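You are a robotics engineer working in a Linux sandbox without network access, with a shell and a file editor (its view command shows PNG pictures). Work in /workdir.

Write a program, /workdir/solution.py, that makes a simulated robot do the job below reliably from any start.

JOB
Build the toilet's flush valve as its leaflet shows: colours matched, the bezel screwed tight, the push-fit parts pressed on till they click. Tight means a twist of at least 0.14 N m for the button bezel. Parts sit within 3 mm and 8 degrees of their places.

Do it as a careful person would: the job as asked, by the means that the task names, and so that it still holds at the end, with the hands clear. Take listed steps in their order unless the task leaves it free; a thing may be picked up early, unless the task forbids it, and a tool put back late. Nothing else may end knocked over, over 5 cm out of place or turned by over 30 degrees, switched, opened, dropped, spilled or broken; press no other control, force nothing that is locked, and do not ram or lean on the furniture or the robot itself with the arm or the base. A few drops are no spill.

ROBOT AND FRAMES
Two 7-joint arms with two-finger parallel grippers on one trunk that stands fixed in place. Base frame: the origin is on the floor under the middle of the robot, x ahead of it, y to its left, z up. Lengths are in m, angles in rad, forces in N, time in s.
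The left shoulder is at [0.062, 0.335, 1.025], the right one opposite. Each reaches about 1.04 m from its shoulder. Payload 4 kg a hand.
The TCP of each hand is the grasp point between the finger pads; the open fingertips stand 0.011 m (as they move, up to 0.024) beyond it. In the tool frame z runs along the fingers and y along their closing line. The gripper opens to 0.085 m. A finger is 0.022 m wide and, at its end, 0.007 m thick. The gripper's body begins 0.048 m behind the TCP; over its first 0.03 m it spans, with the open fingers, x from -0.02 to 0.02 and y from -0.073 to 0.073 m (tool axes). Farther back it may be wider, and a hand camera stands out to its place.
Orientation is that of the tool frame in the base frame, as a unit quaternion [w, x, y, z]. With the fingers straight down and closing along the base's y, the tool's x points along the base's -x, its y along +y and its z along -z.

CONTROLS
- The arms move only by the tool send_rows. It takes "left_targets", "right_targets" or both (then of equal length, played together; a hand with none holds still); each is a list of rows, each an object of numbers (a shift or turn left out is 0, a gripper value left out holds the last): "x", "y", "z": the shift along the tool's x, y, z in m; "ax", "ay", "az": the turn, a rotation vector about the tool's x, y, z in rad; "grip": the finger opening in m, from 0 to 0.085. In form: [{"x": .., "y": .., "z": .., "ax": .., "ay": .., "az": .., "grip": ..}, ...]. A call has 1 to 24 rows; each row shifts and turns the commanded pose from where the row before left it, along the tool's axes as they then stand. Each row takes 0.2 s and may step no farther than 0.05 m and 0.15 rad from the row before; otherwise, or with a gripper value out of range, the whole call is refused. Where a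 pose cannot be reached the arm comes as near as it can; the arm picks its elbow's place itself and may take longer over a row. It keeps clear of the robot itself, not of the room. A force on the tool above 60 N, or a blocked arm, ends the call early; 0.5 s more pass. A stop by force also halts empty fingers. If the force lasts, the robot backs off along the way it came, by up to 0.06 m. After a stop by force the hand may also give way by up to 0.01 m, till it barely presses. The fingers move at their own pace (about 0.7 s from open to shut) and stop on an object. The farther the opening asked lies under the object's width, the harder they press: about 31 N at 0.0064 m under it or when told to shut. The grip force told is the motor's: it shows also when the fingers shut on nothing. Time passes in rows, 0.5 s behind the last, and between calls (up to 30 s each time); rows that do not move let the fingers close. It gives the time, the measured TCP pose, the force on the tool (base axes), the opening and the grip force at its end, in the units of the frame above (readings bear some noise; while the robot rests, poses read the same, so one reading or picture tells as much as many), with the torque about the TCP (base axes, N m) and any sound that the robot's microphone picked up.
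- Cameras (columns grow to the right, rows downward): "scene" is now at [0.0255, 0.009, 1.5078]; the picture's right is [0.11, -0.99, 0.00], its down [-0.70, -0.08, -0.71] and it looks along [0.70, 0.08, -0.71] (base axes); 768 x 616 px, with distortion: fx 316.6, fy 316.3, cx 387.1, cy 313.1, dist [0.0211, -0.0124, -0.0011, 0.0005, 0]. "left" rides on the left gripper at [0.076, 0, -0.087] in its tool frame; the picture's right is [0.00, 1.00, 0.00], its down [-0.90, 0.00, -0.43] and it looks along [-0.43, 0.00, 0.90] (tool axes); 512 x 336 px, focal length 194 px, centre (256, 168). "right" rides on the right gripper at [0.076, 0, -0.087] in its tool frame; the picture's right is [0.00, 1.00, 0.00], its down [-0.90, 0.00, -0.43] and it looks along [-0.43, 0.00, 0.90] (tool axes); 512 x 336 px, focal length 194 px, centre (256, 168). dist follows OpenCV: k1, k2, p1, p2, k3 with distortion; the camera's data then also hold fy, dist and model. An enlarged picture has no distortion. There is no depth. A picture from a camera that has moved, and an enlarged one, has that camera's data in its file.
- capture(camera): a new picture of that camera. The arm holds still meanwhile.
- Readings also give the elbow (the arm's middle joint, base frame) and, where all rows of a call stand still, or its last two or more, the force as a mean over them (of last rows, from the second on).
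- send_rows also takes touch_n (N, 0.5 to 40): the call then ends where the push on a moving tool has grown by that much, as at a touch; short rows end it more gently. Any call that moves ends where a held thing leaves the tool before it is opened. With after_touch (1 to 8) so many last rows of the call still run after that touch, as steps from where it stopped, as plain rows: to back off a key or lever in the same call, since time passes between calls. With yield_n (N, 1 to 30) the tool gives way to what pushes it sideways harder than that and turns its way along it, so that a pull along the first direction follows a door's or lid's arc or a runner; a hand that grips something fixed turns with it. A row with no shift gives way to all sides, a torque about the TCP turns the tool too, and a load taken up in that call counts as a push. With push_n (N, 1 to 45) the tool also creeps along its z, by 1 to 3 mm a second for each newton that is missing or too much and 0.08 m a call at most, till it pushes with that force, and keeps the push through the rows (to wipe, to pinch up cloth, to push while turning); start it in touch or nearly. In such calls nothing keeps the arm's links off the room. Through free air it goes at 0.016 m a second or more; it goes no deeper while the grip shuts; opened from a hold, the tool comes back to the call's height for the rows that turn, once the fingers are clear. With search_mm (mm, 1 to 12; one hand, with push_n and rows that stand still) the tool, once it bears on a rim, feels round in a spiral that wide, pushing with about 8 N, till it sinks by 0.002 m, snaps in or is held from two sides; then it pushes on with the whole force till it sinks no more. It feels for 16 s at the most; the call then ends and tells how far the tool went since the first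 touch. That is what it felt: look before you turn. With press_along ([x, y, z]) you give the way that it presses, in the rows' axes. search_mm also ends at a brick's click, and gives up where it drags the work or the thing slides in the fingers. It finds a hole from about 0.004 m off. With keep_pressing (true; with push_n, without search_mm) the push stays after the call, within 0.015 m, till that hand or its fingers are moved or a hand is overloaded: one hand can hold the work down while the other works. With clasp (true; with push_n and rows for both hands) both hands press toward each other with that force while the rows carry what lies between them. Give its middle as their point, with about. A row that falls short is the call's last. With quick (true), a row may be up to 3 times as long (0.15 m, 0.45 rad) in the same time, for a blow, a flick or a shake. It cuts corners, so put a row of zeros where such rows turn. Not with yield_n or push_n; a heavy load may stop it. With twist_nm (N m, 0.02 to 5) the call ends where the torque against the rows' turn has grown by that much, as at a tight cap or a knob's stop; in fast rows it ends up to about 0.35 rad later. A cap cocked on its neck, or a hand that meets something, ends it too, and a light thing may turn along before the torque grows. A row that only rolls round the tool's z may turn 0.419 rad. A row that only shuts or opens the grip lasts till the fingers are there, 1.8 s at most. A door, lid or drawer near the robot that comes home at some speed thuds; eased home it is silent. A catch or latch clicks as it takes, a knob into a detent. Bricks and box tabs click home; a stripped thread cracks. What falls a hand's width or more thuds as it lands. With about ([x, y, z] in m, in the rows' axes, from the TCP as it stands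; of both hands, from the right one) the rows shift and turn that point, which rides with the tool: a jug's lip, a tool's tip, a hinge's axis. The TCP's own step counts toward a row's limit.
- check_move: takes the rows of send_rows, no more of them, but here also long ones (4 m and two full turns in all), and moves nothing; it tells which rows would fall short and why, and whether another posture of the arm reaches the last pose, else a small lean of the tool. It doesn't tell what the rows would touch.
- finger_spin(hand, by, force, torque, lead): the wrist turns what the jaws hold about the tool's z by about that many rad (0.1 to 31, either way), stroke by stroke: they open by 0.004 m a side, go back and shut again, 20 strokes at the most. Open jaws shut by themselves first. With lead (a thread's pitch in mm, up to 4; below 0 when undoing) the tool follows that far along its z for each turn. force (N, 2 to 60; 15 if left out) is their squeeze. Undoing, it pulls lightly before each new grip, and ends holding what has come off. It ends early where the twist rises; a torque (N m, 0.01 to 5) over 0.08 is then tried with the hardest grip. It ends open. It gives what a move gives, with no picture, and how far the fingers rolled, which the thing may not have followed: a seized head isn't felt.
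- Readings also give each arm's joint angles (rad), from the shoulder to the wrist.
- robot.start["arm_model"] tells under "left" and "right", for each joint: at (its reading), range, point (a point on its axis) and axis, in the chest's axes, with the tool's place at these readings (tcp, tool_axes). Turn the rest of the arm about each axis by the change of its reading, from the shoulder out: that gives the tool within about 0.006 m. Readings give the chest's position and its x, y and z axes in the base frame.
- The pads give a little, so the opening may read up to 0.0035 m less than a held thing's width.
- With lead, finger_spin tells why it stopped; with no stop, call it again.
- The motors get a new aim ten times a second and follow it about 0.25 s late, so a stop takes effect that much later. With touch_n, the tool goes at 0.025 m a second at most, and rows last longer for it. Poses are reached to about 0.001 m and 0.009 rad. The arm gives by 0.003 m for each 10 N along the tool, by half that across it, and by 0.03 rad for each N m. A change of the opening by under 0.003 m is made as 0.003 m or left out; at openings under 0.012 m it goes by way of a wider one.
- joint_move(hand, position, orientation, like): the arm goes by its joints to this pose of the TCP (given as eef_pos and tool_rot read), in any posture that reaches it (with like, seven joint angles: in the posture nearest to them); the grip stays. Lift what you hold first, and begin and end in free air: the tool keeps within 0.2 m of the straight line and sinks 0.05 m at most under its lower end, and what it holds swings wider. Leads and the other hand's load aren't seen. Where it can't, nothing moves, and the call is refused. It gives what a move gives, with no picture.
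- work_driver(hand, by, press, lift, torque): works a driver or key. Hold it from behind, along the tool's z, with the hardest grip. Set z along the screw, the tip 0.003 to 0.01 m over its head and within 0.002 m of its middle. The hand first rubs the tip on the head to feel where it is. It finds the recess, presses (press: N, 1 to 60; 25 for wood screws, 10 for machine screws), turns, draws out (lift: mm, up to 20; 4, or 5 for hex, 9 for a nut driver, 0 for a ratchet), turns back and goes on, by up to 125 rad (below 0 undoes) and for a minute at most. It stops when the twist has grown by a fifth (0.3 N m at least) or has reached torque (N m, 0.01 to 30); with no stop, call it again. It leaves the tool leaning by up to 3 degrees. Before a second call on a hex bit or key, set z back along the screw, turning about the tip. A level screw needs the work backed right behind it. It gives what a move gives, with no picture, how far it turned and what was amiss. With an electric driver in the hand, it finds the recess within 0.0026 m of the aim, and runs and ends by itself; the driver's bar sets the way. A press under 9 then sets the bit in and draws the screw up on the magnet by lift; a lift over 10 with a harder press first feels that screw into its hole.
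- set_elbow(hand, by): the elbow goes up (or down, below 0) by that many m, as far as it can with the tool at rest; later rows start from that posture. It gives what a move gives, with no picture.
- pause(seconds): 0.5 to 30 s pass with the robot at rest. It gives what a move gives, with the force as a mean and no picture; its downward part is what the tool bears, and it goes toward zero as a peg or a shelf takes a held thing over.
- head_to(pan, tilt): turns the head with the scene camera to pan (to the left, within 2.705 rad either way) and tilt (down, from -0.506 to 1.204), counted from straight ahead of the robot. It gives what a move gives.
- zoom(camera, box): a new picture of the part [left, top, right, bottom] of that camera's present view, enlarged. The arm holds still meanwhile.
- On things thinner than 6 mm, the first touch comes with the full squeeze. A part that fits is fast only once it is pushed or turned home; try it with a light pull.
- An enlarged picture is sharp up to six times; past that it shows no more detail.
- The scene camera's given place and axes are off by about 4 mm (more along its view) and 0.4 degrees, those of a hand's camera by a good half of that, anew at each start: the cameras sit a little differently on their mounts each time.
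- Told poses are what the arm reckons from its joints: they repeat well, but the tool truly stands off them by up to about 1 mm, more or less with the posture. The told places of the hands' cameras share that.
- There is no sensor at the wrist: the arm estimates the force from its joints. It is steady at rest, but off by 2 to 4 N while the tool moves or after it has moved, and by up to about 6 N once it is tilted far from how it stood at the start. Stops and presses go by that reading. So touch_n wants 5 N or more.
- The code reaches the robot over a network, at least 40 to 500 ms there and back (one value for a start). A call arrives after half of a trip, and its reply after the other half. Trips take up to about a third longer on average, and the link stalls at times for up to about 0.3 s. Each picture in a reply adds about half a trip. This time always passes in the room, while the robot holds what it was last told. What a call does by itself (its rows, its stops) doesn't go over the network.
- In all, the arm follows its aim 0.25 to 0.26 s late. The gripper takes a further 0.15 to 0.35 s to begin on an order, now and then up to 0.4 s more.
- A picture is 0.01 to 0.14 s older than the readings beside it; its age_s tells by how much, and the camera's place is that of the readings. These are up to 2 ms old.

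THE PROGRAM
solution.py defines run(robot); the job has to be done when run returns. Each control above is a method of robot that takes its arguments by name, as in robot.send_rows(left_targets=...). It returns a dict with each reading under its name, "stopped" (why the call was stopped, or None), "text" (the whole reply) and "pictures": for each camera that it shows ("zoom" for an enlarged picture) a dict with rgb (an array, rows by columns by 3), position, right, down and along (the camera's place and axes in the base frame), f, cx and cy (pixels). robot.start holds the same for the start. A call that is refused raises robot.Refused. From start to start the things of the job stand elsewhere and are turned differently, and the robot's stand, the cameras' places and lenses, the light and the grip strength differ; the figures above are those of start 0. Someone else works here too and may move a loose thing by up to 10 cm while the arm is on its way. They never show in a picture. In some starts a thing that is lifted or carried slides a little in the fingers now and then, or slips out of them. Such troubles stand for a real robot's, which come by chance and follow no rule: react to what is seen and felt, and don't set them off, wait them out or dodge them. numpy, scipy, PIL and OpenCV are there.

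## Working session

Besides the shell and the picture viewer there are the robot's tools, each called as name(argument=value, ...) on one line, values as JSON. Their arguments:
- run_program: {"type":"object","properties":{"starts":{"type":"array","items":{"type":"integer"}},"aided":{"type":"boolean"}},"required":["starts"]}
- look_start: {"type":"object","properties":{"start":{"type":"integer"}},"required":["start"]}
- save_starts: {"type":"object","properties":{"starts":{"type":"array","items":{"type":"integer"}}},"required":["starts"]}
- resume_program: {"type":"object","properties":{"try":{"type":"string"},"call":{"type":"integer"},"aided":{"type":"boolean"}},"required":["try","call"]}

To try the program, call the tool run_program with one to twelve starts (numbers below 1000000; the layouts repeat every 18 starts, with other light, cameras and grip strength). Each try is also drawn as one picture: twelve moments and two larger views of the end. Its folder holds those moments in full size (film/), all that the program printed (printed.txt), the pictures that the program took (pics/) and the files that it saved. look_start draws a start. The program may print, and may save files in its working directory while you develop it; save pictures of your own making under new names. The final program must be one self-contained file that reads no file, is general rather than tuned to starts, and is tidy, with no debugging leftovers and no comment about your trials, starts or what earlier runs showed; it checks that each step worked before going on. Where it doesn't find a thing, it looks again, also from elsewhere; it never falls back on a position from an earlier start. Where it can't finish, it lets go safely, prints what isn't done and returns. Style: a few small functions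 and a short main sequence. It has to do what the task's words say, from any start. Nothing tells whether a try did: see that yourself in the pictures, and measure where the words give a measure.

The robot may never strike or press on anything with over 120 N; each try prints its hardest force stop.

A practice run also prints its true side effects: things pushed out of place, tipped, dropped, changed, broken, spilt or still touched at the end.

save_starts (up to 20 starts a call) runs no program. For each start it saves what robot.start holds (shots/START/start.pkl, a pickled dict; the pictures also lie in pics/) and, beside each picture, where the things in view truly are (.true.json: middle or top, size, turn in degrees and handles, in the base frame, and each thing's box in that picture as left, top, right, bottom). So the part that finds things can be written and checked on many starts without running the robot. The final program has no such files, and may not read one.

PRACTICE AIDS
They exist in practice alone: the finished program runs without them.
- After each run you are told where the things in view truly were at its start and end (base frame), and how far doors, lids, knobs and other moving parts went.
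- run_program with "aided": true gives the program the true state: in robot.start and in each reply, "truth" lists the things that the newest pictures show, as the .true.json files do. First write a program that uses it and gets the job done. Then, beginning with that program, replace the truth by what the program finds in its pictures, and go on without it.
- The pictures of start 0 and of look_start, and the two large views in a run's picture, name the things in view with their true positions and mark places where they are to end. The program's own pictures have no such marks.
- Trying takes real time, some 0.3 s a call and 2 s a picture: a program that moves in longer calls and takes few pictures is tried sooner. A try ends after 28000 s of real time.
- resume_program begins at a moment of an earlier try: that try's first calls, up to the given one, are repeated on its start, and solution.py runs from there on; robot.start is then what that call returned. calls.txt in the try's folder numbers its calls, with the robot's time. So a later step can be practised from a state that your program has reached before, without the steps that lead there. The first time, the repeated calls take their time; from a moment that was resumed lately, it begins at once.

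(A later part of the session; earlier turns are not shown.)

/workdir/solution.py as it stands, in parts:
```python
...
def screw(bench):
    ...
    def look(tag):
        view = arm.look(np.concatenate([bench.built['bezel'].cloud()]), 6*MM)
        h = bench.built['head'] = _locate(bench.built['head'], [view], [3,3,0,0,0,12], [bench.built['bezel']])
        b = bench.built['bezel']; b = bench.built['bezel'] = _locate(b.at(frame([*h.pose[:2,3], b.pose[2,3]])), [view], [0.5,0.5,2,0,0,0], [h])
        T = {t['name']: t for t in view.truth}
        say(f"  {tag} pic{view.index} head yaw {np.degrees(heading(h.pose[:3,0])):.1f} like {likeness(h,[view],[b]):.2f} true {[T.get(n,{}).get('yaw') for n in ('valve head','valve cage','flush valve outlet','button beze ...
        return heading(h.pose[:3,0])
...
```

```bash
cd /workdir; sed -n '/slide_on seated/,$p' runs/027_start8/log.txt | grep -v "^  File\|^    ~\|Trace" | cut -c1-170 | sed 's/head yaw //; s/like //' | head -75
```

```text
  slide_on seated z166.9 aim[-0.82  0.17 -0.  ] mouth 14
    [271] t451 lower<slide_on {'touch_n': 6.0} z174.9 w57.3 f[1.1 1.3 1.6] tq0.06 
  in: off [-0.2  0.2  8. ]
    pic4 see_jig jig 0.62 moved [-0.1 -0.1 -0. ] err[ 0.8  0.2 -0.2] tilt 0.0/0 yaw -86.9/-87.0
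    pic5 inspect bezel 0.37 moved [0.2 0.6 1.5] err[ 0.9  0.6 -4.7] tilt 0.0/0
    pic5 inspect bezel 0.70 moved [-0.1  0.1 -0. ] err[0.6 0.1 0.8] tilt 0.1/0
  rise 7.0
screw left [0.35 0.15 0.  ] 2.549513062667947
    [281] t467 lower<screw {'touch_n': 6.0} z171.6 w63.1 f[1.  0.7 1.6] tq0.03 
  open pic6 -86.7 0.56 true [-87.0, -92.0, -87.0, 153.0] rise 6.1 tz [0.985, 0.967] xy [-0.1  0.2] tq [0.01 0.17 0.02] f [1.1 0.8 1.6] perr [-0.4  0.4  3. ]
  90 pic7 -86.8 0.61 true [-87.0, -92.0, -87.0, 63.0] rise 5.9 tz [0.985, 0.967] xy [-0.   0.4] tq [ 0.01 -0.05  0.04] f [ 1.1 -0.1  4.2] perr 
  open pic8 -86.8 0.57 true [-87.0, -92.0, -87.0, 63.0] rise 5.4 tz [0.985, 0.967] xy [0.  0.2] tq [-0.02  0.23  0.  ] f [1.3 0.3 1.2] perr [-1.3  0.   2.4]
  180 pic9 -86.9 0.62 true [-87.0, -92.0, -87.0, -26.0] rise 5.4 tz [0.984, 0.967] xy [0.2 0.3] tq [0.03 0.08 0.08] f [1.8 1.  4.9] perr 
  open pic10 -86.8 0.58 true [-87.0, -92.0, -87.0, -26.0] rise 4.9 tz [0.984, 0.967] xy [0.1 0. ] tq [ 0.14  0.14 -0.01] f [ 0.1 -0.7 -0.1] perr [-1.1 -0.5 
  270 pic11 -86.8 0.62 true [-87.0, -92.0, -87.0, -115.0] rise 4.9 tz [0.984, 0.967] xy [0.2 0.3] tq [-0.08 -0.02  0.15] f [0.8 2.7 3.5] perr 
  open pic12 -86.8 0.61 true [-87.0, -92.0, -87.0, -115.0] rise 4.4 tz [0.984, 0.967] xy [ 0. -0.] tq [ 0.03  0.04 -0.08] f [-0.4  0.   0.9] perr [-2.2 -0.9
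  360 pic13 -87.2 0.65 true [-87.0, -92.0, -87.0, 155.0] rise 4.4 tz [0.983, 0.967] xy [ 0.1 -0.5] tq [ 0.11 -0.06  0.11] f [0.9 2.5 5.6] perr 
    [323] t540 grip<screw  z171.3 w63.1 f[ 0.1 -0.1  1.7] tq0.06 heard: snap
  open pic14 -87.3 0.66 true [-87.0, -92.0, -87.0, 155.0] rise 4.0 tz [0.983, 0.967] xy [-0.  -0.8] tq [ 0.05  0.08 -0.04] f [-0.1 -0.1  1.3] perr [-2.3 -0.
  450 pic15 -87.3 0.67 true [-87.0, -92.0, -87.0, 65.0] rise 3.8 tz [0.983, 0.967] xy [-0.1 -0.4] tq [ 0.12 -0.2   0.08] f [1.1 0.3 3.6] perr 
  open pic16 -87.1 0.62 true [-87.0, -92.0, -87.0, 66.0] rise 3.5 tz [0.983, 0.967] xy [ 0.2 -0.5] tq [ 0.06 -0.14 -0.02] f [-1.4  0.  -1. ] perr [-3.1 -0.7
  540 pic17 -87.3 0.67 true [-87.0, -92.0, -87.0, -23.0] rise 3.4 tz [0.982, 0.967] xy [-0.1 -0.3] tq [-0.07  0.15 -0.1 ] f [2.4 2.2 4.4] perr 
  open pic18 -87.4 0.67 true [-87.0, -92.0, -87.0, -18.0] rise 3.1 tz [0.982, 0.967] xy [ 0.2 -0.9] tq [-0.08  0.08  0.06] f [0.4 0.1 0.6] perr [-3.3 -1.1  
  630 pic19 -87.3 0.70 true [-87.0, -92.0, -87.0, -108.0] rise 3.0 tz [0.982, 0.967] xy [-0.1 -0.7] tq [-0.03  0.32  0.06] f [5.4 1.8 4.1] perr 
  open pic20 -87.4 0.65 true [-87.0, -92.0, -87.0, -89.0] rise 2.7 tz [0.982, 0.967] xy [ 0.3 -0.8] tq [-0.08  0.12  0.06] f [0.7 0.4 0.4] perr [-3.8 -1.3  
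  720 pic21 -87.3 0.71 true [-87.0, -92.0, -87.0, -179.0] rise 2.7 tz [0.981, 0.967] xy [ 0.  -0.8] tq [-0.24  0.08  0.04] f [3.2 5.3 4.5] perr 
  open pic22 -87.3 0.66 true [-87.0, -92.0, -87.0, -150.0] rise 2.5 tz [0.982, 0.967] xy [ 0.4 -0.8] tq [-0.08  0.04 -0.01] f [0.  0.3 1.7] perr [-4.2 -1.4 
  810 pic23 -87.3 0.71 true [-87.0, -92.0, -87.0, 121.0] rise 2.4 tz [0.981, 0.967] xy [-0.  -0.9] tq [-0.13  0.48  0.02] f [6.  3.7 4.9] perr 
  open pic24 -87.3 0.65 true [-87.0, -92.0, -87.0, 158.0] rise 2.1 tz [0.981, 0.967] xy [-0.2 -0.9] tq [-0.03  0.15  0.  ] f [-0.6  0.4  0.7] perr [-4.9 -1.
  900 pic25 -87.3 0.71 true [-87.0, -92.0, -87.0, 69.0] rise 2.1 tz [0.981, 0.967] xy [-0.1 -0.9] tq [0.02 0.01 0.1 ] f [3.4 5.3 5.7] perr 
  open pic26 -87.2 0.65 true [-87.0, -92.0, -87.0, 109.0] rise 1.9 tz [0.981, 0.967] xy [ 0.1 -1.2] tq [-0.17  0.14 -0.02] f [1.5 0.3 0.2] perr [-5.3 -1.7  
  906 pic27 -87.1 0.63 true [-87.0, -92.0, -87.0, 103.0] rise 2.0 tz [0.981, 0.967] xy [ 0.3 -1.1] tq [-0.1   0.38  0.03] f [1.3 0.2 7.1] perr 
  912 pic28 -87.2 0.65 true [-87.0, -92.0, -87.0, 98.0] rise 1.7 tz [0.981, 0.967] xy [-0.2 -0.9] tq [-0.07  0.18  0.01] f [-0.2 -0.1  6.9] perr 
  918 pic29 -87.2 0.67 true [-87.0, -92.0, -87.0, 91.0] rise 1.8 tz [0.981, 0.967] xy [ 0.1 -1.2] tq [-0.01  0.16  0.13] f [-0.6 -1.   8. ] perr 
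  924 pic30 -87.1 0.67 true [-87.0, -92.0, -87.0, 86.0] rise 1.9 tz [0.981, 0.967] xy [ 0.3 -1.2] tq [0.14 0.06 0.04] f [-1.6  0.4  6.9] perr 
  930 pic31 -87.3 0.69 true [-87.0, -92.0, -87.0, 79.0] rise 1.7 tz [0.981, 0.967] xy [ 0.1 -1.1] tq [0.3  0.18 0.  ] f [-1.  -0.5  7.6] perr 
  936 pic32 -87.5 0.73 true [-87.0, -92.0, -87.0, 73.0] rise 1.8 tz [0.981, 0.967] xy [ 0.2 -1. ] tq [-0.11  0.03 -0.06] f [-1.6  1.7  7.1] perr 
  942 pic33 -87.6 0.72 true [-87.0, -92.0, -87.0, 68.0] rise 1.8 tz [0.981, 0.967] xy [ 0.1 -1. ] tq [0.14 0.04 0.  ] f [-0.2  2.1  5.4] perr 
  948 pic34 -87.4 0.70 true [-87.0, -92.0, -87.0, 62.0] rise 1.9 tz [0.981, 0.967] xy [ 0.1 -1.1] tq [0.07 0.05 0.07] f [0.9 1.9 6.7] perr 
  954 pic35 -87.3 0.71 true [-87.0, -92.0, -87.0, 56.0] rise 1.9 tz [0.981, 0.967] xy [ 0.2 -1.2] tq [ 0.06  0.08 -0.04] f [0.  2.4 5.6] perr 
  960 pic36 -87.1 0.68 true [-87.0, -92.0, -87.0, 50.0] rise 1.8 tz [0.981, 0.967] xy [-0. -1.] tq [0.06 0.13 0.02] f [0.1 2.7 6.2] perr 
  966 pic37 -87.0 0.68 true [-87.0, -92.0, -87.0, 44.0] rise 1.8 tz [0.981, 0.967] xy [-0.1 -1. ] tq [-0.13 -0.11  0.11] f [1.2 2.8 6.9] perr 
  972 pic38 -87.1 0.72 true [-87.0, -92.0, -87.0, 38.0] rise 1.8 tz [0.981, 0.967] xy [-0.1 -1.3] tq [0.06 0.08 0.07] f [2.  2.1 6.2] perr 
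  978 pic39 -87.1 0.69 true [-87.0, -92.0, -87.0, 32.0] rise 1.8 tz [0.981, 0.967] xy [-0.  -1.1] tq [-0.19  0.12  0.11] f [1.3 3.1 5.6] perr 
  984 pic40 -87.3 0.68 true [-87.0, -92.0, -87.0, 26.0] rise 1.8 tz [0.98, 0.967] xy [-0.  -0.9] tq [-0.07 -0.01  0.04] f [3.  3.4 4.8] perr 
  990 pic41 -87.3 0.70 true [-87.0, -92.0, -87.0, 20.0] rise 1.8 tz [0.98, 0.967] xy [-0.1 -1.1] tq [-0.15  0.07  0.1 ] f [2.1 4.2 4.5] perr 
  open pic42 -87.3 0.66 true [-87.0, -92.0, -87.0, 40.0] rise 1.5 tz [0.981, 0.967] xy [ 0.3 -1. ] tq [-0.27 -0.01  0.04] f [-0.7  0.8  0.8] perr [-4.7  0.3
  996 pic43 -87.3 0.65 true [-87.0, -92.0, -87.0, 35.0] rise 1.2 tz [0.981, 0.967] xy [-0.2 -1. ] tq [-0.13  0.21 -0.08] f [ 0.9 -1.   6. ] perr 
  1002 pic44 -87.1 0.65 true [-87.0, -92.0, -87.0, 29.0] rise 1.5 tz [0.98, 0.967] xy [ 0.5 -0.9] tq [ 0.12  0.23 -0.03] f [ 1.2 -2.7  6. ] perr 
  1008 pic45 -87.3 0.67 true [-87.0, -92.0, -87.0, 23.0] rise 1.2 tz [0.98, 0.967] xy [ 0.  -0.9] tq [0.15 0.2  0.06] f [ 1.2 -2.5  5.4] perr 
  1014 pic46 -87.3 0.69 true [-87.0, -92.0, -87.0, 17.0] rise 1.3 tz [0.98, 0.967] xy [ 0.1 -1. ] tq [ 0.04  0.13 -0.01] f [ 0.  -0.7  6.5] perr 
  1020 pic47 -87.4 0.71 true [-87.0, -92.0, -87.0, 11.0] rise 1.3 tz [0.98, 0.967] xy [ 0.  -1.1] tq [ 0.03  0.16 -0.07] f [ 0.2 -0.3  7.3] perr 
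  1026 pic48 -87.6 0.74 true [-87.0, -92.0, -87.0, 5.0] rise 1.3 tz [0.98, 0.967] xy [-0.2 -1. ] tq [-0.06  0.    0.05] f [ 0.7 -1.1  4.1] perr 
  1032 pic49 -87.5 0.71 true [-87.0, -92.0, -87.0, -1.0] rise 1.5 tz [0.98, 0.967] xy [ 0.2 -1.1] tq [0.18 0.06 0.11] f [ 0.8 -0.4  5.1] perr 
  1038 pic50 -87.4 0.68 true [-87.0, -92.0, -87.0, -7.0] rise 1.4 tz [0.98, 0.967] xy [-0.3 -1.1] tq [-0.14 -0.09  0.08] f [-0.2  0.8  6.1] perr 
  1044 pic51 -87.1 0.67 true [-87.0, -92.0, -87.0, -13.0] rise 1.5 tz [0.98, 0.967] xy [ 0.  -1.4] tq [-0.11  0.18  0.03] f [1.6 0.7 6.6] perr 
  1050 pic52 -87.1 0.67 true [-87.0, -92.0, -87.0, -19.0] rise 1.5 tz [0.98, 0.967] xy [-0.2 -1.2] tq [-0.25  0.18  0.1 ] f [2.  0.8 5.1] perr 
  1056 pic53 -87.1 0.70 true [-87.0, -92.0, -87.0, -25.0] rise 1.5 tz [0.98, 0.967] xy [-0.  -1.2] tq [-0.04  0.02  0.08] f [1.2 0.8 5.8] perr 
  1062 pic54 -87.2 0.74 true [-87.0, -92.0, -87.0, -31.0] rise 1.4 tz [0.98, 0.967] xy [-0.  -1.1] tq [-0.21  0.19  0.09] f [2.  2.1 6. ] perr 
  1068 pic55 -87.2 0.71 true [-87.0, -92.0, -87.0, -36.0] rise 1.4 tz [0.98, 0.967] xy [-0.1 -1.1] tq [ 0.02  0.   -0.05] f [2.6 1.2 4.2] perr 
  1074 pic56 -87.4 0.67 true [-87.0, -92.0, -87.0, -43.0] rise 1.3 tz [0.98, 0.967] xy [-0.4 -0.7] tq [-0.09 -0.02  0.06] f [2.7 1.7 3.3] perr 
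  1080 pic57 -87.2 0.70 true [-87.0, -92.0, -87.0, -49.0] rise 1.4 tz [0.98, 0.967] xy [-0.2 -1.1] tq [-0.01  0.05  0.13] f [2.4 1.3 5.1] perr 
  open pic58 -87.5 0.65 true [-87.0, -92.0, -87.0, -34.0] rise 1.2 tz [0.98, 0.967] xy [ 0.2 -1.1] tq [-0.2   0.23 -0.14] f [ 0.7 -2.2  1.1] perr [-4.5  0.6
  1086 pic59 -87.4 0.66 true [-87.0, -92.0, -87.0, -40.0] rise 0.9 tz [0.98, 0.967] xy [-0.1 -0.8] tq [ 0.27  0.16 -0.03] f [ 1.8 -7.2  6.4] perr 
  1092 pic60 -87.4 0.67 true [-87.0, -92.0, -87.0, -46.0] rise 0.9 tz [0.98, 0.967] xy [-0.  -0.9] tq [0.36 0.07 0.01] f [ 0.6 -7.3  6.4] perr 
  1098 pic61 -87.4 0.66 true [-87.0, -92.0, -87.0, -52.0] rise 0.8 tz [0.98, 0.967] xy [-0.5 -0.9] tq [-0.18 -0.17  0.03] f [-0.9 -2.7  6.4] perr 
  1104 pic62 -87.3 0.70 true [-87.0, -92.0, -87.0, -58.0] rise 0.9 tz [0.98, 0.967] xy [-0.2 -1.1] tq [ 0.02 -0.1   0.09] f [ 0.1 -4.6  7. ] perr 
  1110 pic63 -87.5 0.72 true [-87.0, -92.0, -87.0, -63.0] rise 1.0 tz [0.98, 0.967] xy [-0.2 -1. ] tq [ 0.11  0.14 -0.07] f [ 1.2 -4.8  5.3] perr 
  1116 pic64 -87.7 0.73 true [-87.0, -92.0, -87.0, -70.0] rise 1.0 tz [0.98, 0.967] xy [-0.2 -1. ] tq [-0.06  0.07 -0.07] f [ 1.2 -3.2  6.4] perr 
  1122 pic65 -87.5 0.72 true [-87.0, -92.0, -87.0, -75.0] rise 1.1 tz [0.98, 0.967] xy [-0.3 -1.2] tq [ 0.2  -0.03 -0.03] f [-0.7 -3.4  7.8] perr 
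  1128 pic66 -87.3 0.69 true [-87.0, -92.0, -87.0, -82.0] rise 1.0 tz [0.98, 0.967] xy [-0.3 -0.7] tq [ 0.18  0.1  -0.01] f [ 0.  -3.5  7.2] perr 
  1134 pic67 -87.1 0.69 true [-87.0, -92.0, -87.0, -87.0] rise 1.1 tz [0.98, 0.967] xy [-0.1 -0.8] tq [ 0.3  -0.03  0.1 ] f [ 0.8 -4.2  8.1] perr 
  1140 pic68 -87.2 0.70 true [-87.0, -92.0, -87.0, -94.0] rise 1.1 tz [0.98, 0.967] xy [-0.2 -1.1] tq [-0.12 -0.17  0.  ] f [ 0.7 -2.9  5.7] perr 
  1146 pic69 -87.3 0.69 true [-87.0, -92.0, -87.0, -99.0] rise 1.0 tz [0.98, 0.967] xy [-0.4 -0.8] tq [-0.05 -0.07  0.02] f [ 2.  -2.9  5.7] perr 
  1152 pic70 -87.3 0.72 true [-87.0, -92.0, -87.0, -105.0] rise 1.0 tz [0.98, 0.967] xy [-0.2 -0.8] tq [ 0.03 -0.09 -0.01] f [ 1.4 -1.8  4.9] perr 
```

```bash
cd /workdir; sed -n '/slide_on seated/,$p' runs/028_start14/log.txt | grep -v "^  File\|^    ~\|Trace" | cut -c1-190 | sed 's/head yaw //; s/like //' | awk 'NR<36 || NR%4==0' | head -52
```

```text
  slide_on seated z168.8 aim[-0.23  0.63 -0.01] mouth 14
    [278] t494 lower<slide_on {'touch_n': 6.0} z175.6 w56.7 f[-0.2 -0.9  0.4] tq0.30 heard: pop
  in: off [-0.3  0.   6.8]
    [279] t495 grip<let_go  z175.6 w62.9 f[-0.1 -0.9  1. ] tq0.28 heard: snap
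    pic4 see_jig jig 0.57 moved [ 0.3 -0.1  0. ] err[ 0.1 -1.4  0.1] tilt 0.0/0 yaw 126.7/127.0
    pic5 inspect bezel 0.34 moved [0.5 0.3 0.6] err[ 0.1 -1.9 -5. ] tilt 0.0/0
    pic5 inspect bezel 0.72 moved [ 0.3  0.6 -0.1] err[-0.  -1.6  1.3] tilt 0.5/0
  rise 6.9
screw right [1.22 0.45 0.  ] 3.1258610318097095
    [289] t518 lower<screw {'touch_n': 6.0} z171.0 w63.2 f[1.6 0.9 2.9] tq0.07 
  open pic6 126.4 0.66 true [126.0, -139.0, 127.0, -149.0] rise 7.4 tz [0.985, 0.967] xy [0.2 1.4] tq [-0.34  0.22  0.07] f [1.6 0.9 2.9] perr [-0.4 -0.1  3.5]
  90 pic7 126.5 0.55 true [126.0, -139.0, 127.0, 121.0] rise 7.3 tz [0.985, 0.967] xy [0.1 1.4] tq [-0.54  0.06 -0.12] f [-3.   3.4  4.7] perr 
  open pic8 126.4 0.66 true [126.0, -139.0, 127.0, 121.0] rise 7.7 tz [0.985, 0.967] xy [0.  1.1] tq [-0.53  0.17 -0.11] f [0.6 2.6 2.1] perr [-1.2  0.1  3.5]
  180 pic9 126.4 0.56 true [126.0, -139.0, 127.0, 31.0] rise 7.6 tz [0.984, 0.967] xy [0.2 1.4] tq [-0.46  0.35 -0.06] f [-0.6  2.2  5.4] perr 
  open pic10 126.4 0.66 true [126.0, -139.0, 127.0, 31.0] rise 7.4 tz [0.984, 0.967] xy [0.  1.2] tq [-0.23  0.16 -0.11] f [0.  0.3 3.2] perr [-0.8  0.3  3.1]
  270 pic11 126.5 0.57 true [126.0, -139.0, 127.0, -59.0] rise 7.3 tz [0.984, 0.967] xy [0.3 1.3] tq [-0.73  0.39 -0.19] f [2.  4.2 6.6] perr 
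  open pic12 126.4 0.70 true [126.0, -139.0, 127.0, -59.0] rise 6.7 tz [0.984, 0.967] xy [-0.   1.3] tq [-0.13 -0.07 -0.12] f [-0.1 -0.2  1.3] perr [-1.7  1.9  3.8]
  360 pic13 126.5 0.58 true [126.0, -139.0, 127.0, -149.0] rise 6.7 tz [0.983, 0.967] xy [-0.2  1.1] tq [-0.16  0.12  0.07] f [ 1.9 -0.6  5.3] perr 
  open pic14 126.4 0.70 true [126.0, -139.0, 127.0, -149.0] rise 6.2 tz [0.983, 0.967] xy [-0.1  1.4] tq [-0.25  0.12 -0.15] f [0.9 1.7 1.6] perr [-2.3  2.1  3.4]
  450 pic15 126.6 0.59 true [126.0, -139.0, 126.0, 122.0] rise 6.1 tz [0.983, 0.967] xy [0.2 1.3] tq [-0.4   0.51 -0.02] f [5.9 0.3 4.2] perr 
  open pic16 126.4 0.68 true [126.0, -139.0, 126.0, 124.0] rise 5.9 tz [0.983, 0.967] xy [-0.2  1.3] tq [-0.07  0.24  0.02] f [ 0.9 -0.5  2.6] perr [-2.3  2.9  3.5]
  540 pic17 126.4 0.60 true [126.0, -139.0, 126.0, 35.0] rise 5.6 tz [0.982, 0.967] xy [0.3 1.3] tq [-0.25  0.06  0.02] f [ 2. -1.  7.] perr 
  open pic18 126.4 0.67 true [126.0, -139.0, 126.0, 42.0] rise 5.7 tz [0.982, 0.967] xy [0.1 1.2] tq [-0.41 -0.01 -0.25] f [-0.6  1.7  2.1] perr [-3.   3.7  3.8]
  630 pic19 126.6 0.61 true [126.0, -139.0, 126.0, -47.0] rise 5.6 tz [0.982, 0.967] xy [0.1 1.3] tq [-0.56 -0.08 -0.21] f [2.9 1.2 5.8] perr 
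  open pic20 126.4 0.68 true [126.0, -139.0, 126.0, 3.0] rise 5.4 tz [0.982, 0.967] xy [-0.1  1.3] tq [-0.31 -0.08 -0.11] f [1.8 2.5 0.4] perr [-2.9  4.7  3.3]
  720 pic21 126.4 0.61 true [126.0, -139.0, 127.0, -87.0] rise 5.1 tz [0.982, 0.967] xy [-0.6  1. ] tq [-0.38  0.21 -0.08] f [ 7.1 -2.   5.8] perr 
  open pic22 126.4 0.67 true [126.0, -139.0, 127.0, -20.0] rise 5.1 tz [0.982, 0.967] xy [-0.2  1.2] tq [-0.1  -0.05 -0.29] f [ 1.4 -1.4  2.4] perr [-3.4  4.7  4.3]
  810 pic23 126.6 0.61 true [127.0, -139.0, 127.0, -109.0] rise 5.0 tz [0.981, 0.967] xy [-0.8  2.1] tq [-0.46  0.31 -0.05] f [ 7.4 -4.   8.5] perr 
  open pic24 126.6 0.67 true [127.0, -139.0, 127.0, -41.0] rise 5.2 tz [0.982, 0.967] xy [-0.8  1.8] tq [-0.47  0.08 -0.12] f [3.4 0.8 2.1] perr [-3.3  5.7  4.6]
  900 pic25 127.1 0.61 true [127.0, -139.0, 127.0, -131.0] rise 5.1 tz [0.981, 0.967] xy [-1.9  2.7] tq [-0.65  0.4  -0.17] f [ 7.1 -3.5  8.9] perr 
  open pic26 126.8 0.67 true [127.0, -139.0, 127.0, -64.0] rise 5.0 tz [0.982, 0.967] xy [-2.1  2.6] tq [-0.09 -0.09 -0.18] f [1.2 0.9 1.6] perr [-4.8  5.8  3.8]
  906 pic27 126.9 0.66 true [127.0, -139.0, 127.0, -70.0] rise 5.0 tz [0.982, 0.967] xy [-2.1  2.6] tq [-0.2  -0.15 -0.17] f [ 3.1 -0.8  6.5] perr 
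  912 pic28 126.9 0.64 true [127.0, -139.0, 127.0, -76.0] rise 5.0 tz [0.982, 0.967] xy [-2.4  2.7] tq [-0.43  0.15 -0.11] f [5.  1.4 7.6] perr 
  918 pic29 126.9 0.64 true [127.0, -139.0, 127.0, -82.0] rise 5.0 tz [0.982, 0.967] xy [-2.3  2.6] tq [-0.33 -0.28 -0.23] f [2.6 0.6 5.9] perr 
  924 pic30 126.8 0.64 true [127.0, -139.0, 127.0, -87.0] rise 4.8 tz [0.982, 0.967] xy [-2.3  2.8] tq [-0.55  0.03 -0.22] f [4.8 0.4 8. ] perr 
  930 pic31 126.8 0.60 true [127.0, -139.0, 127.0, -94.0] rise 4.7 tz [0.981, 0.967] xy [-2.1  2.6] tq [-0.24 -0.14 -0.15] f [ 5.6 -0.9  4.4] perr 
  954 pic35 126.8 0.60 true [127.0, -139.0, 127.0, -118.0] rise 4.5 tz [0.981, 0.967] xy [-2.2  2.8] tq [-0.77  0.   -0.21] f [5.2 1.4 4.9] perr 
  978 pic39 127.0 0.60 true [127.0, -139.0, 127.0, -142.0] rise 4.4 tz [0.981, 0.967] xy [-2.2  3. ] tq [-0.44  0.08 -0.11] f [ 6.3 -1.4  4.6] perr 
  996 pic43 126.9 0.66 true [127.0, -139.0, 127.0, -58.0] rise 4.8 tz [0.982, 0.967] xy [-2.8  3.1] tq [-0.27  0.08 -0.14] f [ 4.8 -1.9  6.7] perr 
  1020 pic47 126.7 0.60 true [127.0, -139.0, 127.0, -82.0] rise 4.9 tz [0.982, 0.967] xy [-3.2  2.9] tq [-0.35  0.   -0.25] f [ 6.7 -2.1  4.8] perr 
  1044 pic51 126.7 0.59 true [127.0, -139.0, 127.0, -106.0] rise 4.6 tz [0.981, 0.967] xy [-4.2  3.9] tq [-0.3   0.1  -0.18] f [ 6.8 -3.4  5.8] perr 
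  1068 pic55 127.2 0.61 true [127.0, -139.0, 127.0, -130.0] rise 4.4 tz [0.981, 0.967] xy [-4.3  4.2] tq [-0.52 -0.04 -0.16] f [ 5.5 -4.3  5.6] perr 
  1086 pic59 127.0 0.64 true [127.0, -139.0, 127.0, -48.0] rise 4.7 tz [0.982, 0.967] xy [-4.8  4.7] tq [-0.23  0.16 -0.11] f [ 6.4 -0.9  7. ] perr 
  1110 pic63 127.0 0.59 true [127.0, -139.0, 127.0, -72.0] rise 4.8 tz [0.982, 0.967] xy [-5.1  4.8] tq [-0.17 -0.02 -0.08] f [ 8.8 -2.5  5.3] perr 
  1134 pic67 126.9 0.60 true [127.0, -139.0, 127.0, -96.0] rise 4.3 tz [0.981, 0.967] xy [-6.1  5.3] tq [-0.4  -0.12 -0.14] f [ 7.8 -3.4  4.9] perr 
  1158 pic71 127.5 0.61 true [127.0, -138.0, 127.0, -120.0] rise 3.9 tz [0.981, 0.967] xy [-7.1  5.8] tq [-0.67  0.09 -0.14] f [ 6.7 -2.9  6. ] perr 
  1176 pic75 127.3 0.66 true [127.0, -138.0, 127.0, -56.0] rise 4.1 tz [0.982, 0.967] xy [-7.3  5.7] tq [-0.4   0.03 -0.17] f [ 1.3 -0.8  7. ] perr 
  1200 pic79 127.2 0.61 true [127.0, -138.0, 127.0, -80.0] rise 4.5 tz [0.982, 0.967] xy [-7.4  5.8] tq [-0.42  0.16 -0.16] f [5.2 0.3 6.9] perr 
  1224 pic83 127.0 0.61 true [127.0, -139.0, 127.0, -104.0] rise 4.3 tz [0.981, 0.967] xy [-7.9  6.1] tq [ 0.01  0.23 -0.12] f [ 4.8 -3.5  6. ] perr 
  1248 pic87 126.6 0.63 true [126.0, -139.0, 126.0, -128.0] rise 3.5 tz [0.981, 0.967] xy [-9.2  6.1] tq [-0.19  0.06 -0.11] f [ 0.9 -5.4  5.5] perr 
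  1266 pic91 126.2 0.66 true [126.0, -140.0, 126.0, -60.0] rise 2.5 tz [0.982, 0.967] xy [-9.5  6.2] tq [-0.38 -0.1  -0.16] f [2.7 1.  4.9] perr 
  1290 pic95 126.2 0.60 true [126.0, -140.0, 126.0, -84.0] rise 2.3 tz [0.982, 0.967] xy [-9.7  6.2] tq [-0.41  0.03 -0.16] f [ 5.4 -0.8  7.6] perr 
```

```bash
cd /workdir; sed -n '/ 1152 pic/,$p' runs/027_start8/log.txt | grep -v "^  File\|^    ~\|Trace" | cut -c1-170 | sed 's/head yaw //; s/like //; s/xy.*tq/tq/' | grep -v "^  1[12][0-9][0-9] pic.* -87\.[0-9] " | head -24; grep -c . runs/027_start8/log.txt;  grep -h "heard" runs/027_start8/*.txt runs/028_start14/*.txt | cut -c1-150
```

```text
  open pic74 -87.4 0.67 true [-87.0, -92.0, -87.0, -79.0] rise 0.7 tz [0.98, 0.967] tq [-0.19  0.15 -0.02] f [ 1.  -2.9 -0.5] perr [-3.8  1.4
  open pic90 -87.6 0.67 true [-87.0, -92.0, -87.0, -114.0] rise 0.5 tz [0.98, 0.967] tq [0.02 0.12 0.02] f [ 0.6 -4.3  0.7] perr [-3.6  3.6  
  1302 pic97 -87.3 0.73 true [-87.0, -92.0, -87.0, -156.0] rise 0.6 tz [0.979, 0.967] tq [-0.21 -0.03  0.15] f [ 1.4 -5.   5.4] perr 
  1308 pic98 -87.2 0.72 true [-87.0, -92.0, -87.0, -162.0] rise 0.5 tz [0.979, 0.967] tq [-0.19  0.02  0.05] f [ 0.3 -6.   5.9] perr 
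  1314 pic99 -87.3 0.70 true [-87.0, -92.0, -87.0, -168.0] rise 0.6 tz [0.979, 0.967] tq [-0.28  0.01 -0.06] f [ 0.1 -4.8  6. ] perr 
  1320 pic100 -87.1 0.74 true [-87.0, -92.0, -87.0, -174.0] rise 0.6 tz [0.979, 0.967] tq [-0.15  0.16  0.07] f [ 2.  -5.2  6.4] perr 
  1326 pic101 -87.2 0.73 true [-87.0, -92.0, -87.0, -180.0] rise 0.6 tz [0.979, 0.967] tq [-0.21  0.12  0.05] f [ 0.4 -5.1  5.1] perr 
  1332 pic102 -87.2 0.75 true [-87.0, -92.0, -87.0, 174.0] rise 0.5 tz [0.979, 0.967] tq [-0.08  0.43  0.08] f [ 3.2 -6.2  5.4] perr 
  1338 pic103 -87.5 0.73 true [-88.0, -92.0, -87.0, 168.0] rise 0.5 tz [0.979, 0.967] tq [-0.02  0.34  0.17] f [ 1.5 -6.8  6.3] perr 
  1344 pic104 -88.2 0.70 true [-88.0, -93.0, -87.0, 162.0] rise 0.6 tz [0.979, 0.967] tq [-0.27  0.37  0.06] f [ 2.4 -4.5  6.1] perr 
  1350 pic105 -89.7 0.71 true [-90.0, -93.0, -87.0, 156.0] rise 0.6 tz [0.979, 0.967] tq [-0.45  0.2   0.22] f [ 2.6 -4.7  4.3] perr 
  open pic106 -89.5 0.68 true [-89.0, -93.0, -87.0, 156.0] rise 0.0 tz [0.979, 0.967] tq [-0.13  0.3  -0.03] f [ 0.8 -3.   2. ] perr [-2.8  4
  1356 pic107 -91.5 0.66 true [-91.0, -94.0, -87.0, 151.0] rise -0.1 tz [0.979, 0.967] tq [-0.01  0.02  0.09] f [ 0.5 -5.8  7.3] perr 
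  1362 pic108 -95.4 0.66 true [-95.0, -95.0, -87.0, 145.0] rise 0.1 tz [0.979, 0.967] tq [-0.09  0.11  0.13] f [ 1.7 -4.6  5.6] perr 
  1368 pic109 -101.3 0.69 true [-101.0, -97.0, -87.0, 139.0] rise -0.1 tz [0.979, 0.967] tq [0.27 0.09 0.13] f [ 1.1 -7.9  5.4] perr 
  1374 pic110 -107.4 0.68 true [-107.0, -99.0, -87.0, 133.0] rise -0.1 tz [0.979, 0.967] tq [-0.03  0.19  0.08] f [ 1.6 -6.5  6.8] perr 
  open pic111 -107.4 0.64 true [-107.0, -99.0, -87.0, 133.0] rise -0.2 tz [0.979, 0.967] tq [ 0.08  0.07 -0.09] f [ 0.7 -3.8  0.1] perr [-3.4
    pic112 see_jig jig 0.72 moved [-0.8  3.3 -0. ] err[ 1.   0.5 -0.2] tilt 0.0/0 yaw -87.0/-87.0
    pic113 inspect bezel 0.31 moved [ 0.4 -0.5  1.3] err[-0.1  2.7  1.1] tilt 0.0/0
    pic113 inspect bezel 0.40 moved [ 0.5  0.  -1.6] err[0.1 3.4 5.2] tilt 2.6/0
  rise 5.4
    try: _run(Counting(robot))
         ~~~~^^^^^^^^^^^^^^^^^
    do(bench, bench.todo[0])
147
    [323] t540 grip<screw  z171.3 w63.1 f[ 0.1 -0.1  1.7] tq0.06 heard: snap
    [278] t494 lower<slide_on {'touch_n': 6.0} z175.6 w56.7 f[-0.2 -0.9  0.4] tq0.30 heard: pop
    [279] t495 grip<let_go  z175.6 w62.9 f[-0.1 -0.9  1. ] tq0.28 heard: snap
```

```bash
cd /workdir; grep -l "finger_spin" runs/*/solution.py | tr '\n' ' '; for d in $(grep -l "finger_spin" runs/*/solution.py | xargs -n1 dirname); do echo "== $d"; grep -i -h "rolled\|twist\|torque" $d/printed.txt | cut -c1-330 | tail -6; done | head -60
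```

```text
runs/010_start8/solution.py == runs/010_start8
fingers rolled: 13.09
spin           t=296.9 p=[0.6313, 0.1262, 0.9999] a=[-36.1  -0.    0.8] F=[0.9, 1.8, 0.0] M=[-0.21, 0.2, 0.11] w=0.0713 g=0.0 fingers rolled: 3.368 | strokes: 4 | stopped: the twist at the wrist rose to the torque asked for
left_wrist_torque: [-0.21, 0.2, 0.11]
right_wrist_torque: [0.21, -0.16, -0.24]
fingers rolled: 3.368
stopped: the twist at the wrist rose to the torque asked for
```

```bash
cd /workdir; grep -n -B3 -A8 "finger_spin" runs/010_start8/solution.py | cut -c1-200 | tail -40; cut -c1-260 runs/010_start8/printed.txt | grep -v "^left_\|^right_\|^chest\|^head pan\|^time_s" | tail -22; ls runs | tr '\n' ' '; grep -l "twist_nm" runs/*/solution.py
```

```text
114-    try:
115-        L.go(frame([0.6311,0.1261,1.004],aim(0,0)),step=0.01)
116-        for i in range(3):
117:            L.do('finger_spin',hand='left',by=25,force=15,torque=0.2,lead=2.0); L.say('spin'); print(L.r['text'])
118-            p=R.zoom(Z(0.15),0.04); p.update(name='button bezel',kind='after'); OUT.append(p); show('button bezel'); show('valve head'); show('valve cage'); show('flush valve outlet')
119-            if 'twist' in L.r['text']: break
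120-    finally:
121-        pickle.dump(OUT,open('pics.pkl','wb'))
strokes: 2
stopped: it has come off its thread and is still held
   truth button bezel [0.631, 0.127, 0.985] -71.0 0 [0.975, 0.994]
   truth valve head [0.631, 0.126, 0.967] -99.0 0 [0.95, 0.985]
   truth valve cage [0.631, 0.126, 0.908] -120.0 0 [0.858, 0.958]
   truth flush valve outlet [0.631, 0.126, 0.876] -87.0 0 [0.828, 0.925]
spin           t=261.2 p=[0.631, 0.1265, 1.0003] a=[166.4  -0.5  -0.6] F=[1.1, 1.0, -0.4] M=[-0.02, 0.21, -0.05] w=0.0713 g=0.0 heard: snap | fingers rolled: 13.09 | strokes: 5
heard: snap
fingers rolled: 13.09
strokes: 5
   truth button bezel [0.631, 0.126, 0.98] -101.0 0 [0.971, 0.989]
   truth valve head [0.631, 0.126, 0.967] -129.0 0 [0.95, 0.984]
   truth valve cage [0.631, 0.126, 0.908] -120.0 0 [0.858, 0.958]
   truth flush valve outlet [0.631, 0.126, 0.876] -87.0 0 [0.828, 0.925]
spin           t=296.9 p=[0.6313, 0.1262, 0.9999] a=[-36.1  -0.    0.8] F=[0.9, 1.8, 0.0] M=[-0.21, 0.2, 0.11] w=0.0713 g=0.0 fingers rolled: 3.368 | strokes: 4 | stopped: the twist at the wrist rose to the torque asked for
fingers rolled: 3.368
strokes: 4
stopped: the twist at the wrist rose to the torque asked for
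   truth button bezel [0.631, 0.126, 0.979] 55.0 0 [0.97, 0.988]
   truth valve head [0.631, 0.126, 0.967] -131.0 0 [0.95, 0.984]
   truth valve cage [0.631, 0.126, 0.908] -121.0 0 [0.858, 0.958]
   truth flush valve outlet [0.631, 0.126, 0.876] -87.0 0 [0.828, 0.925]
002_start1 003_start0 004_start8 005_start1 006_start8 007_start8 008_start8 009_start8 010_start8 011_start8 012_start8 013_start8 014_start8 015_start8 016_start8 017_start8 018_start8 019_start8 020_start0 020_start15 020_start5 021_start24 021_start30 021_start34 021_start35 022_start0 022_start10 022_start16 022_start5 022_start6 022_start9 023_start0 023_start10 023_start14 023_start16 023_start5 023_start6 023_start9 024_start1 024_start14 024_start8 025_start14 025_start8 026_start1 026_start14 026_start8 027_start8 028_start14 runs/011_start8/solution.py
runs/012_start8/solution.py
runs/024_start1/solution.py
runs/024_start14/solution.py
runs/024_start8/solution.py
runs/025_start14/solution.py
runs/025_start8/solution.py
runs/026_start1/solution.py
runs/026_start14/solution.py
runs/026_start8/solution.py
runs/027_start8/solution.py
runs/028_start14/solution.py
```

```bash
cd /workdir; sed -n '/^def run/,$p' runs/010_start8/solution.py | cut -c1-180 | head -12; echo ....;  sed -n '/^def run/,$p' runs/012_start8/solution.py | cut -c1-200 | head -30; cut -c1-200 runs/012_start8/printed.txt | tail -32
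```

```text
def run(robot):
    L=Arm(robot,'left'); R=Arm(robot,'right')
    L.rest(); R.rest()
    J=np.array([0.631,0.126,0.828]); jy=np.radians(-87); RJ=Rot.from_rotvec([0,0,jy]).as_matrix()
    Z=lambda z,x=0,y=0: J+RJ@[x,y,z]
    try:
        L.go(frame([0.6311,0.1261,1.004],aim(0,0)),step=0.01)
        for i in range(3):
            L.do('finger_spin',hand='left',by=25,force=15,torque=0.2,lead=2.0); L.say('spin'); print(L.r['text'])
            p=R.zoom(Z(0.15),0.04); p.update(name='button bezel',kind='after'); OUT.append(p); show('button bezel'); show('valve head'); show('valve cage'); show('flush valve outle
            if 'twist' in L.r['text']: break
    finally:
....
def run(robot):
    L=Arm(robot,'left'); R=Arm(robot,'right')
    L.rest(); R.rest()
    J=np.array([0.6311,0.1261,0.828])
    R.zoom(J+[0,0,0.1],0.12)
    lean=0.25
    def G(yaw,drop):
        Rm=aim(yaw,lean); return frame(J+[0,0,0.148-drop+0.007+0.008*np.cos(lean)+0.011*np.sin(lean)]-Rm[:,2]*(tip(0.057)-0.008),Rm)
    total=0
    for i in range(12):
        L.go(up(G(0.4,total/6.283*0.002),0.004),step=0.01); L.rest(); L.go(G(0.4,total/6.283*0.002),step=0.01)
        L.grip(0.054); 
        L.send(spin_rows(L,J,-1.5),push_n=6,press_along=L.down(),twist_nm=0.4); L.say('turn'); st(); total+=1.5
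        L.grip(0.068); L.rest()
    L.go(up(G(0.4,total/6.283*0.002),0.004),step=0.01); L.rest(); L.go(G(0.4,total/6.283*0.002),step=0.01)
    L.grip(0.054); 
    for i in range(42):
        L.send(spin_rows(L,J,-0.026,0.013)); print(i,round(np.degrees(angles(L.pose[:3,:3])[0]),1),L.get('wrist_torque'),L.get('ft_force'),L.extra(),end=' '); st()
    L.grip(0.068); L.rest(); st()
11 5.1 [-0.23, 0.04, -0.04] [0.7, 0.1, 3.5]         bezel:126.0,0.97 head:-88.0,0.95 cage:-120.0,0.858 outlet:-87.0,0.828
12 3.5 [-0.08, 0.12, 0.0] [0.8, -0.2, 4.1]         bezel:124.0,0.97 head:-88.0,0.95 cage:-120.0,0.858 outlet:-87.0,0.828
13 2.3 [-0.03, 0.19, -0.04] [1.1, -1.5, 4.9]         bezel:123.0,0.97 head:-88.0,0.95 cage:-120.0,0.858 outlet:-87.0,0.828
14 0.7 [-0.22, 0.11, -0.04] [1.2, -0.1, 4.3]         bezel:122.0,0.97 head:-88.0,0.95 cage:-120.0,0.858 outlet:-87.0,0.828
15 -0.9 [-0.06, 0.2, 0.11] [1.9, -0.9, 3.1]         bezel:120.0,0.97 head:-88.0,0.95 cage:-120.0,0.858 outlet:-87.0,0.828
16 -2.4 [0.02, 0.11, 0.1] [0.4, -1.1, 3.3]         bezel:118.0,0.97 head:-88.0,0.95 cage:-120.0,0.858 outlet:-87.0,0.828
17 -3.9 [0.13, 0.2, 0.15] [0.3, -1.4, 3.8]         bezel:117.0,0.97 head:-88.0,0.95 cage:-120.0,0.858 outlet:-87.0,0.828
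18 -5.4 [0.07, 0.14, 0.1] [0.1, 0.1, 4.6]         bezel:115.0,0.97 head:-88.0,0.95 cage:-120.0,0.858 outlet:-87.0,0.828
19 -6.9 [-0.09, 0.11, 0.15] [0.6, 0.7, 4.7]         bezel:114.0,0.97 head:-89.0,0.95 cage:-120.0,0.858 outlet:-87.0,0.828
20 -8.1 [0.0, 0.24, 0.08] [0.5, 0.1, 3.4]         bezel:113.0,0.97 head:-89.0,0.95 cage:-120.0,0.858 outlet:-87.0,0.828
21 -9.5 [0.02, 0.11, 0.11] [-0.3, 0.2, 3.8]         bezel:111.0,0.97 head:-89.0,0.95 cage:-120.0,0.858 outlet:-87.0,0.828
22 -11.1 [-0.03, 0.27, 0.0] [0.1, 0.8, 4.7]         bezel:110.0,0.97 head:-90.0,0.95 cage:-121.0,0.858 outlet:-87.0,0.828
23 -12.5 [-0.02, -0.08, 0.04] [-1.8, 0.5, 4.4]         bezel:108.0,0.97 head:-91.0,0.95 cage:-121.0,0.858 outlet:-87.0,0.828
24 -14.0 [-0.06, 0.24, -0.07] [-0.1, 0.6, 4.4]         bezel:107.0,0.97 head:-92.0,0.95 cage:-121.0,0.858 outlet:-87.0,0.828
25 -15.5 [0.11, 0.13, 0.06] [-0.7, 0.1, 3.2]         bezel:105.0,0.97 head:-93.0,0.95 cage:-121.0,0.858 outlet:-87.0,0.828
26 -17.0 [-0.04, 0.12, 0.01] [-0.5, 0.7, 3.6]         bezel:104.0,0.97 head:-94.0,0.95 cage:-121.0,0.858 outlet:-87.0,0.828
27 -18.6 [-0.05, 0.14, 0.08] [-0.2, -0.5, 3.8]         bezel:102.0,0.97 head:-95.0,0.95 cage:-121.0,0.858 outlet:-87.0,0.828
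28 -20.0 [0.0, 0.02, 0.16] [-1.2, -0.1, 3.5]         bezel:101.0,0.97 head:-96.0,0.95 cage:-121.0,0.858 outlet:-87.0,0.828
29 -21.5 [0.07, 0.1, 0.09] [-0.2, 0.1, 4.7]         bezel:99.0,0.97 head:-97.0,0.95 cage:-121.0,0.858 outlet:-87.0,0.828
30 -23.0 [-0.14, 0.1, 0.07] [-0.4, 1.4, 4.6]         bezel:98.0,0.97 head:-99.0,0.95 cage:-122.0,0.858 outlet:-87.0,0.828
31 -24.4 [-0.06, 0.19, 0.17] [0.8, 0.8, 5.2]         bezel:97.0,0.97 head:-100.0,0.95 cage:-122.0,0.858 outlet:-87.0,0.828
32 -25.9 [-0.05, 0.16, 0.13] [1.8, 0.5, 4.1]         bezel:95.0,0.97 head:-101.0,0.95 cage:-122.0,0.858 outlet:-87.0,0.828
33 -27.5 [0.06, 0.08, 0.14] [1.2, 0.2, 4.1]         bezel:93.0,0.97 head:-102.0,0.95 cage:-122.0,0.858 outlet:-87.0,0.828
34 -28.8 [0.03, 0.1, 0.0] [1.6, 0.3, 4.4]         bezel:92.0,0.97 head:-103.0,0.95 cage:-122.0,0.858 outlet:-87.0,0.828
35 -30.4 [0.0, 0.2, -0.01] [1.4, 1.9, 3.5]         bezel:91.0,0.97 head:-105.0,0.95 cage:-122.0,0.858 outlet:-87.0,0.828
36 -31.8 [-0.03, 0.3, 0.13] [1.7, 2.0, 3.2]         bezel:89.0,0.97 head:-106.0,0.95 cage:-123.0,0.858 outlet:-87.0,0.828
37 -33.4 [-0.02, 0.22, 0.1] [1.3, 1.8, 3.7]         bezel:88.0,0.97 head:-107.0,0.95 cage:-123.0,0.858 outlet:-87.0,0.828
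38 -35.0 [0.0, 0.46, -0.02] [3.3, 1.4, 5.2]         bezel:86.0,0.97 head:-108.0,0.95 cage:-123.0,0.858 outlet:-87.0,0.828
39 -36.2 [-0.06, 0.34, 0.01] [3.3, 2.2, 3.4]         bezel:85.0,0.97 head:-109.0,0.95 cage:-123.0,0.858 outlet:-87.0,0.828
40 -37.9 [0.03, 0.32, 0.08] [2.5, 0.7, 2.9]         bezel:83.0,0.97 head:-111.0,0.95 cage:-123.0,0.858 outlet:-87.0,0.828
41 -39.2 [0.06, 0.38, 0.01] [3.3, 1.1, 4.4]         bezel:82.0,0.97 head:-112.0,0.95 cage:-124.0,0.858 outlet:-87.0,0.828
       bezel:82.0,0.97 head:-112.0,0.95 cage:-124.0,0.858 outlet:-87.0,0.828
```

```bash
cd /workdir; sed -n '/^def run/,$p' runs/011_start8/solution.py | cut -c1-200 | sed -n '5,30p'; cut -c1-220 runs/011_start8/printed.txt | tail -14; echo; cut -c1-220 runs/012_start8/printed.txt | sed -n '1,3p;20,32p'; grep -n -A6 "def spin_rows" runs/012_start8/solution.py
```

```text
    R.zoom(J+[0,0,0.1],0.12)
    z=1.004; tw=[0.2,0.2,0.3,0.4,0.5,0.7]
    for i in range(22):
        L.go(frame([0.6311,0.1261,L.pose[2,3]],aim(1.2,0)),step=0.01); L.go(frame([0.6311,0.1261,z],aim(1.2,0)),step=0.01)
        L.grip(0.054); 
        L.send(spin_rows(L,J,-1.9),push_n=6,press_along=L.down(),twist_nm=tw[0]); L.say('turn %.2f'%tw[0]); st()
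        if L.r['stopped']: tw.pop(0)
        z=max(L.pose[2,3],0.998)
        L.grip(0.068); L.rest(); st()
        if not tw: break
       bezel:90.0,0.97 head:-93.0,0.95 cage:-122.0,0.858 outlet:-87.0,0.828
turn 0.40      t=327.8 p=[0.6316, 0.1263, 0.9981] a=[63.9 -0.5  0. ] F=[0.3, 1.8, 0.4] M=[-0.17, 0.07, -0.03] w=0.0568 g=17.1 stopped in row 3 (left hand): the torque grew by the amount asked; the commanded pose is now t
       bezel:87.0,0.97 head:-96.0,0.95 cage:-122.0,0.858 outlet:-87.0,0.828
       bezel:87.0,0.97 head:-96.0,0.95 cage:-122.0,0.858 outlet:-87.0,0.828
turn 0.50      t=334.4 p=[0.6308, 0.1254, 0.9978] a=[60.5  0.2 -0.3] F=[1.0, 0.8, -1.1] M=[-0.07, 0.25, -0.18] w=0.0573 g=17.0 stopped in row 3 (left hand): the torque grew by the amount asked; the commanded pose is now 
       bezel:84.0,0.97 head:-98.0,0.95 cage:-123.0,0.858 outlet:-87.0,0.828
       bezel:84.0,0.97 head:-98.0,0.95 cage:-123.0,0.858 outlet:-87.0,0.828
turn 0.70      t=345.1 p=[0.6307, 0.1264, 0.9891] a=[-39.6   0.2   0.3] F=[0.2, 2.5, 7.6] M=[-0.06, 0.07, 0.17] w=0.0575 g=20.6 
       bezel:35.0,0.97 head:-147.0,0.95 cage:-136.0,0.858 outlet:-87.0,0.828
       bezel:35.0,0.97 head:-147.0,0.95 cage:-136.0,0.858 outlet:-87.0,0.828
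SHORT[-0.8 -0.4 -4.3] t=351.1 p=[0.6303, 0.1257, 0.9848] a=[68.4  0.   0. ] F=[0.9, 0.3, -0.7] M=[-0.06, 0.19, 0.05] w=0.068 g=0.1 
turn 0.70      t=355.4 p=[0.631, 0.1257, 0.9962] a=[42.2 -0.  -0.1] F=[-0.6, 0.8, -0.3] M=[-0.11, -0.04, -0.15] w=0.0573 g=18.1 stopped in row 4 (left hand): the torque grew by the amount asked; the commanded pose is now
       bezel:21.0,0.97 head:-162.0,0.95 cage:-140.0,0.858 outlet:-87.0,0.828
       bezel:21.0,0.97 head:-162.0,0.95 cage:-140.0,0.858 outlet:-87.0,0.828

turn           t=199.9 p=[0.6298, 0.1289, 1.0043] a=[-62.6  14.4  -0.1] F=[0.3, 0.6, 5.1] M=[-0.14, 0.31, -0.12] w=0.0573 g=17.9 
       bezel:8.0,0.976 head:-88.0,0.95 cage:-120.0,0.858 outlet:-87.0,0.828
SHORT[-0.6 -0.8 -3.5] t=205.3 p=[0.6278, 0.1242, 1.005] a=[22.8 14.1 -0. ] F=[0.4, 0.5, 1.0] M=[-0.17, 0.13, -0.12] w=0.0687 g=0.1 
       bezel:-148.0,0.973 head:-88.0,0.95 cage:-120.0,0.858 outlet:-87.0,0.828
SHORT[ 0.1 -0.4 -4.3] t=275.6 p=[0.6285, 0.1246, 1.0013] a=[23.2 14.4 -0. ] F=[0.7, 0.8, -0.2] M=[-0.1, 0.16, 0.07] w=0.068 g=0.1 
turn           t=281.3 p=[0.63, 0.1287, 1.0017] a=[-63.1  14.4  -0.2] F=[-0.6, -1.5, 5.8] M=[0.13, -0.1, -0.01] w=0.058 g=18.1 
       bezel:127.0,0.972 head:-88.0,0.95 cage:-120.0,0.858 outlet:-87.0,0.828
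SHORT[-0.5  0.4 -3.6] t=286.8 p=[0.6279, 0.1254, 1.0016] a=[22.8 14.1  0.3] F=[-0.4, 0.6, -0.1] M=[-0.02, -0.09, -0.1] w=0.068 g=0.1 
turn           t=292.8 p=[0.6299, 0.1291, 1.0009] a=[-63.2  14.6  -0.2] F=[0.0, 0.0, 5.2] M=[-0.19, 0.13, -0.07] w=0.058 g=18.4 
       bezel:41.0,0.972 head:-88.0,0.95 cage:-120.0,0.858 outlet:-87.0,0.828
turn           t=304.1 p=[0.6295, 0.1293, 1.0002] a=[-63.4  14.6   0.2] F=[0.8, 0.1, 4.8] M=[0.0, 0.24, 0.0] w=0.0575 g=18.1 
       bezel:-45.0,0.971 head:-88.0,0.95 cage:-120.0,0.858 outlet:-87.0,0.828
turn           t=315.6 p=[0.6297, 0.1285, 0.9999] a=[-62.8  14.4   0.2] F=[-0.1, 1.6, 5.9] M=[-0.07, 0.38, -0.09] w=0.0568 g=18.5 
       bezel:-130.0,0.971 head:-88.0,0.95 cage:-120.0,0.858 outlet:-87.0,0.828
SHORT[-0.1  0.9 -3.6] t=321.4 p=[0.6283, 0.1259, 1.0001] a=[22.7 14.3 -0.1] F=[0.3, 0.3, 0.2] M=[0.01, 0.01, -0.06] w=0.0685 g=0.1 
turn           t=327.3 p=[0.6297, 0.1287, 0.9986] a=[-62.8  14.3   0.2] F=[-0.5, 1.9, 6.5] M=[-0.26, 0.22, 0.03] w=0.0575 g=18.5 
109:def spin_rows(A,axis_pt,angle,step=0.14):
110-    T=A.pose; n=int(np.ceil(abs(angle)/step)); Rz=Rot.from_rotvec([0,0,angle/n]).as_matrix()
111-    W=frame(axis_pt-Rz@axis_pt,Rz); D=np.linalg.inv(T)@W@T
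112-    return [dict(zip(['x','y','z','ax','ay','az'],map(float,[*D[:3,3],*Rot.from_matrix(D[:3,:3]).as_rotvec()])))]*n
113-def st():
114-    print('      ',' '.join(f"{n.split()[-1]}:{TR[n]['yaw']},{TR[n]['foot_top_z'][0]}" for n in ('button bezel','valve head','valve cage','flush valve outlet')))
115-def run(robot):
```

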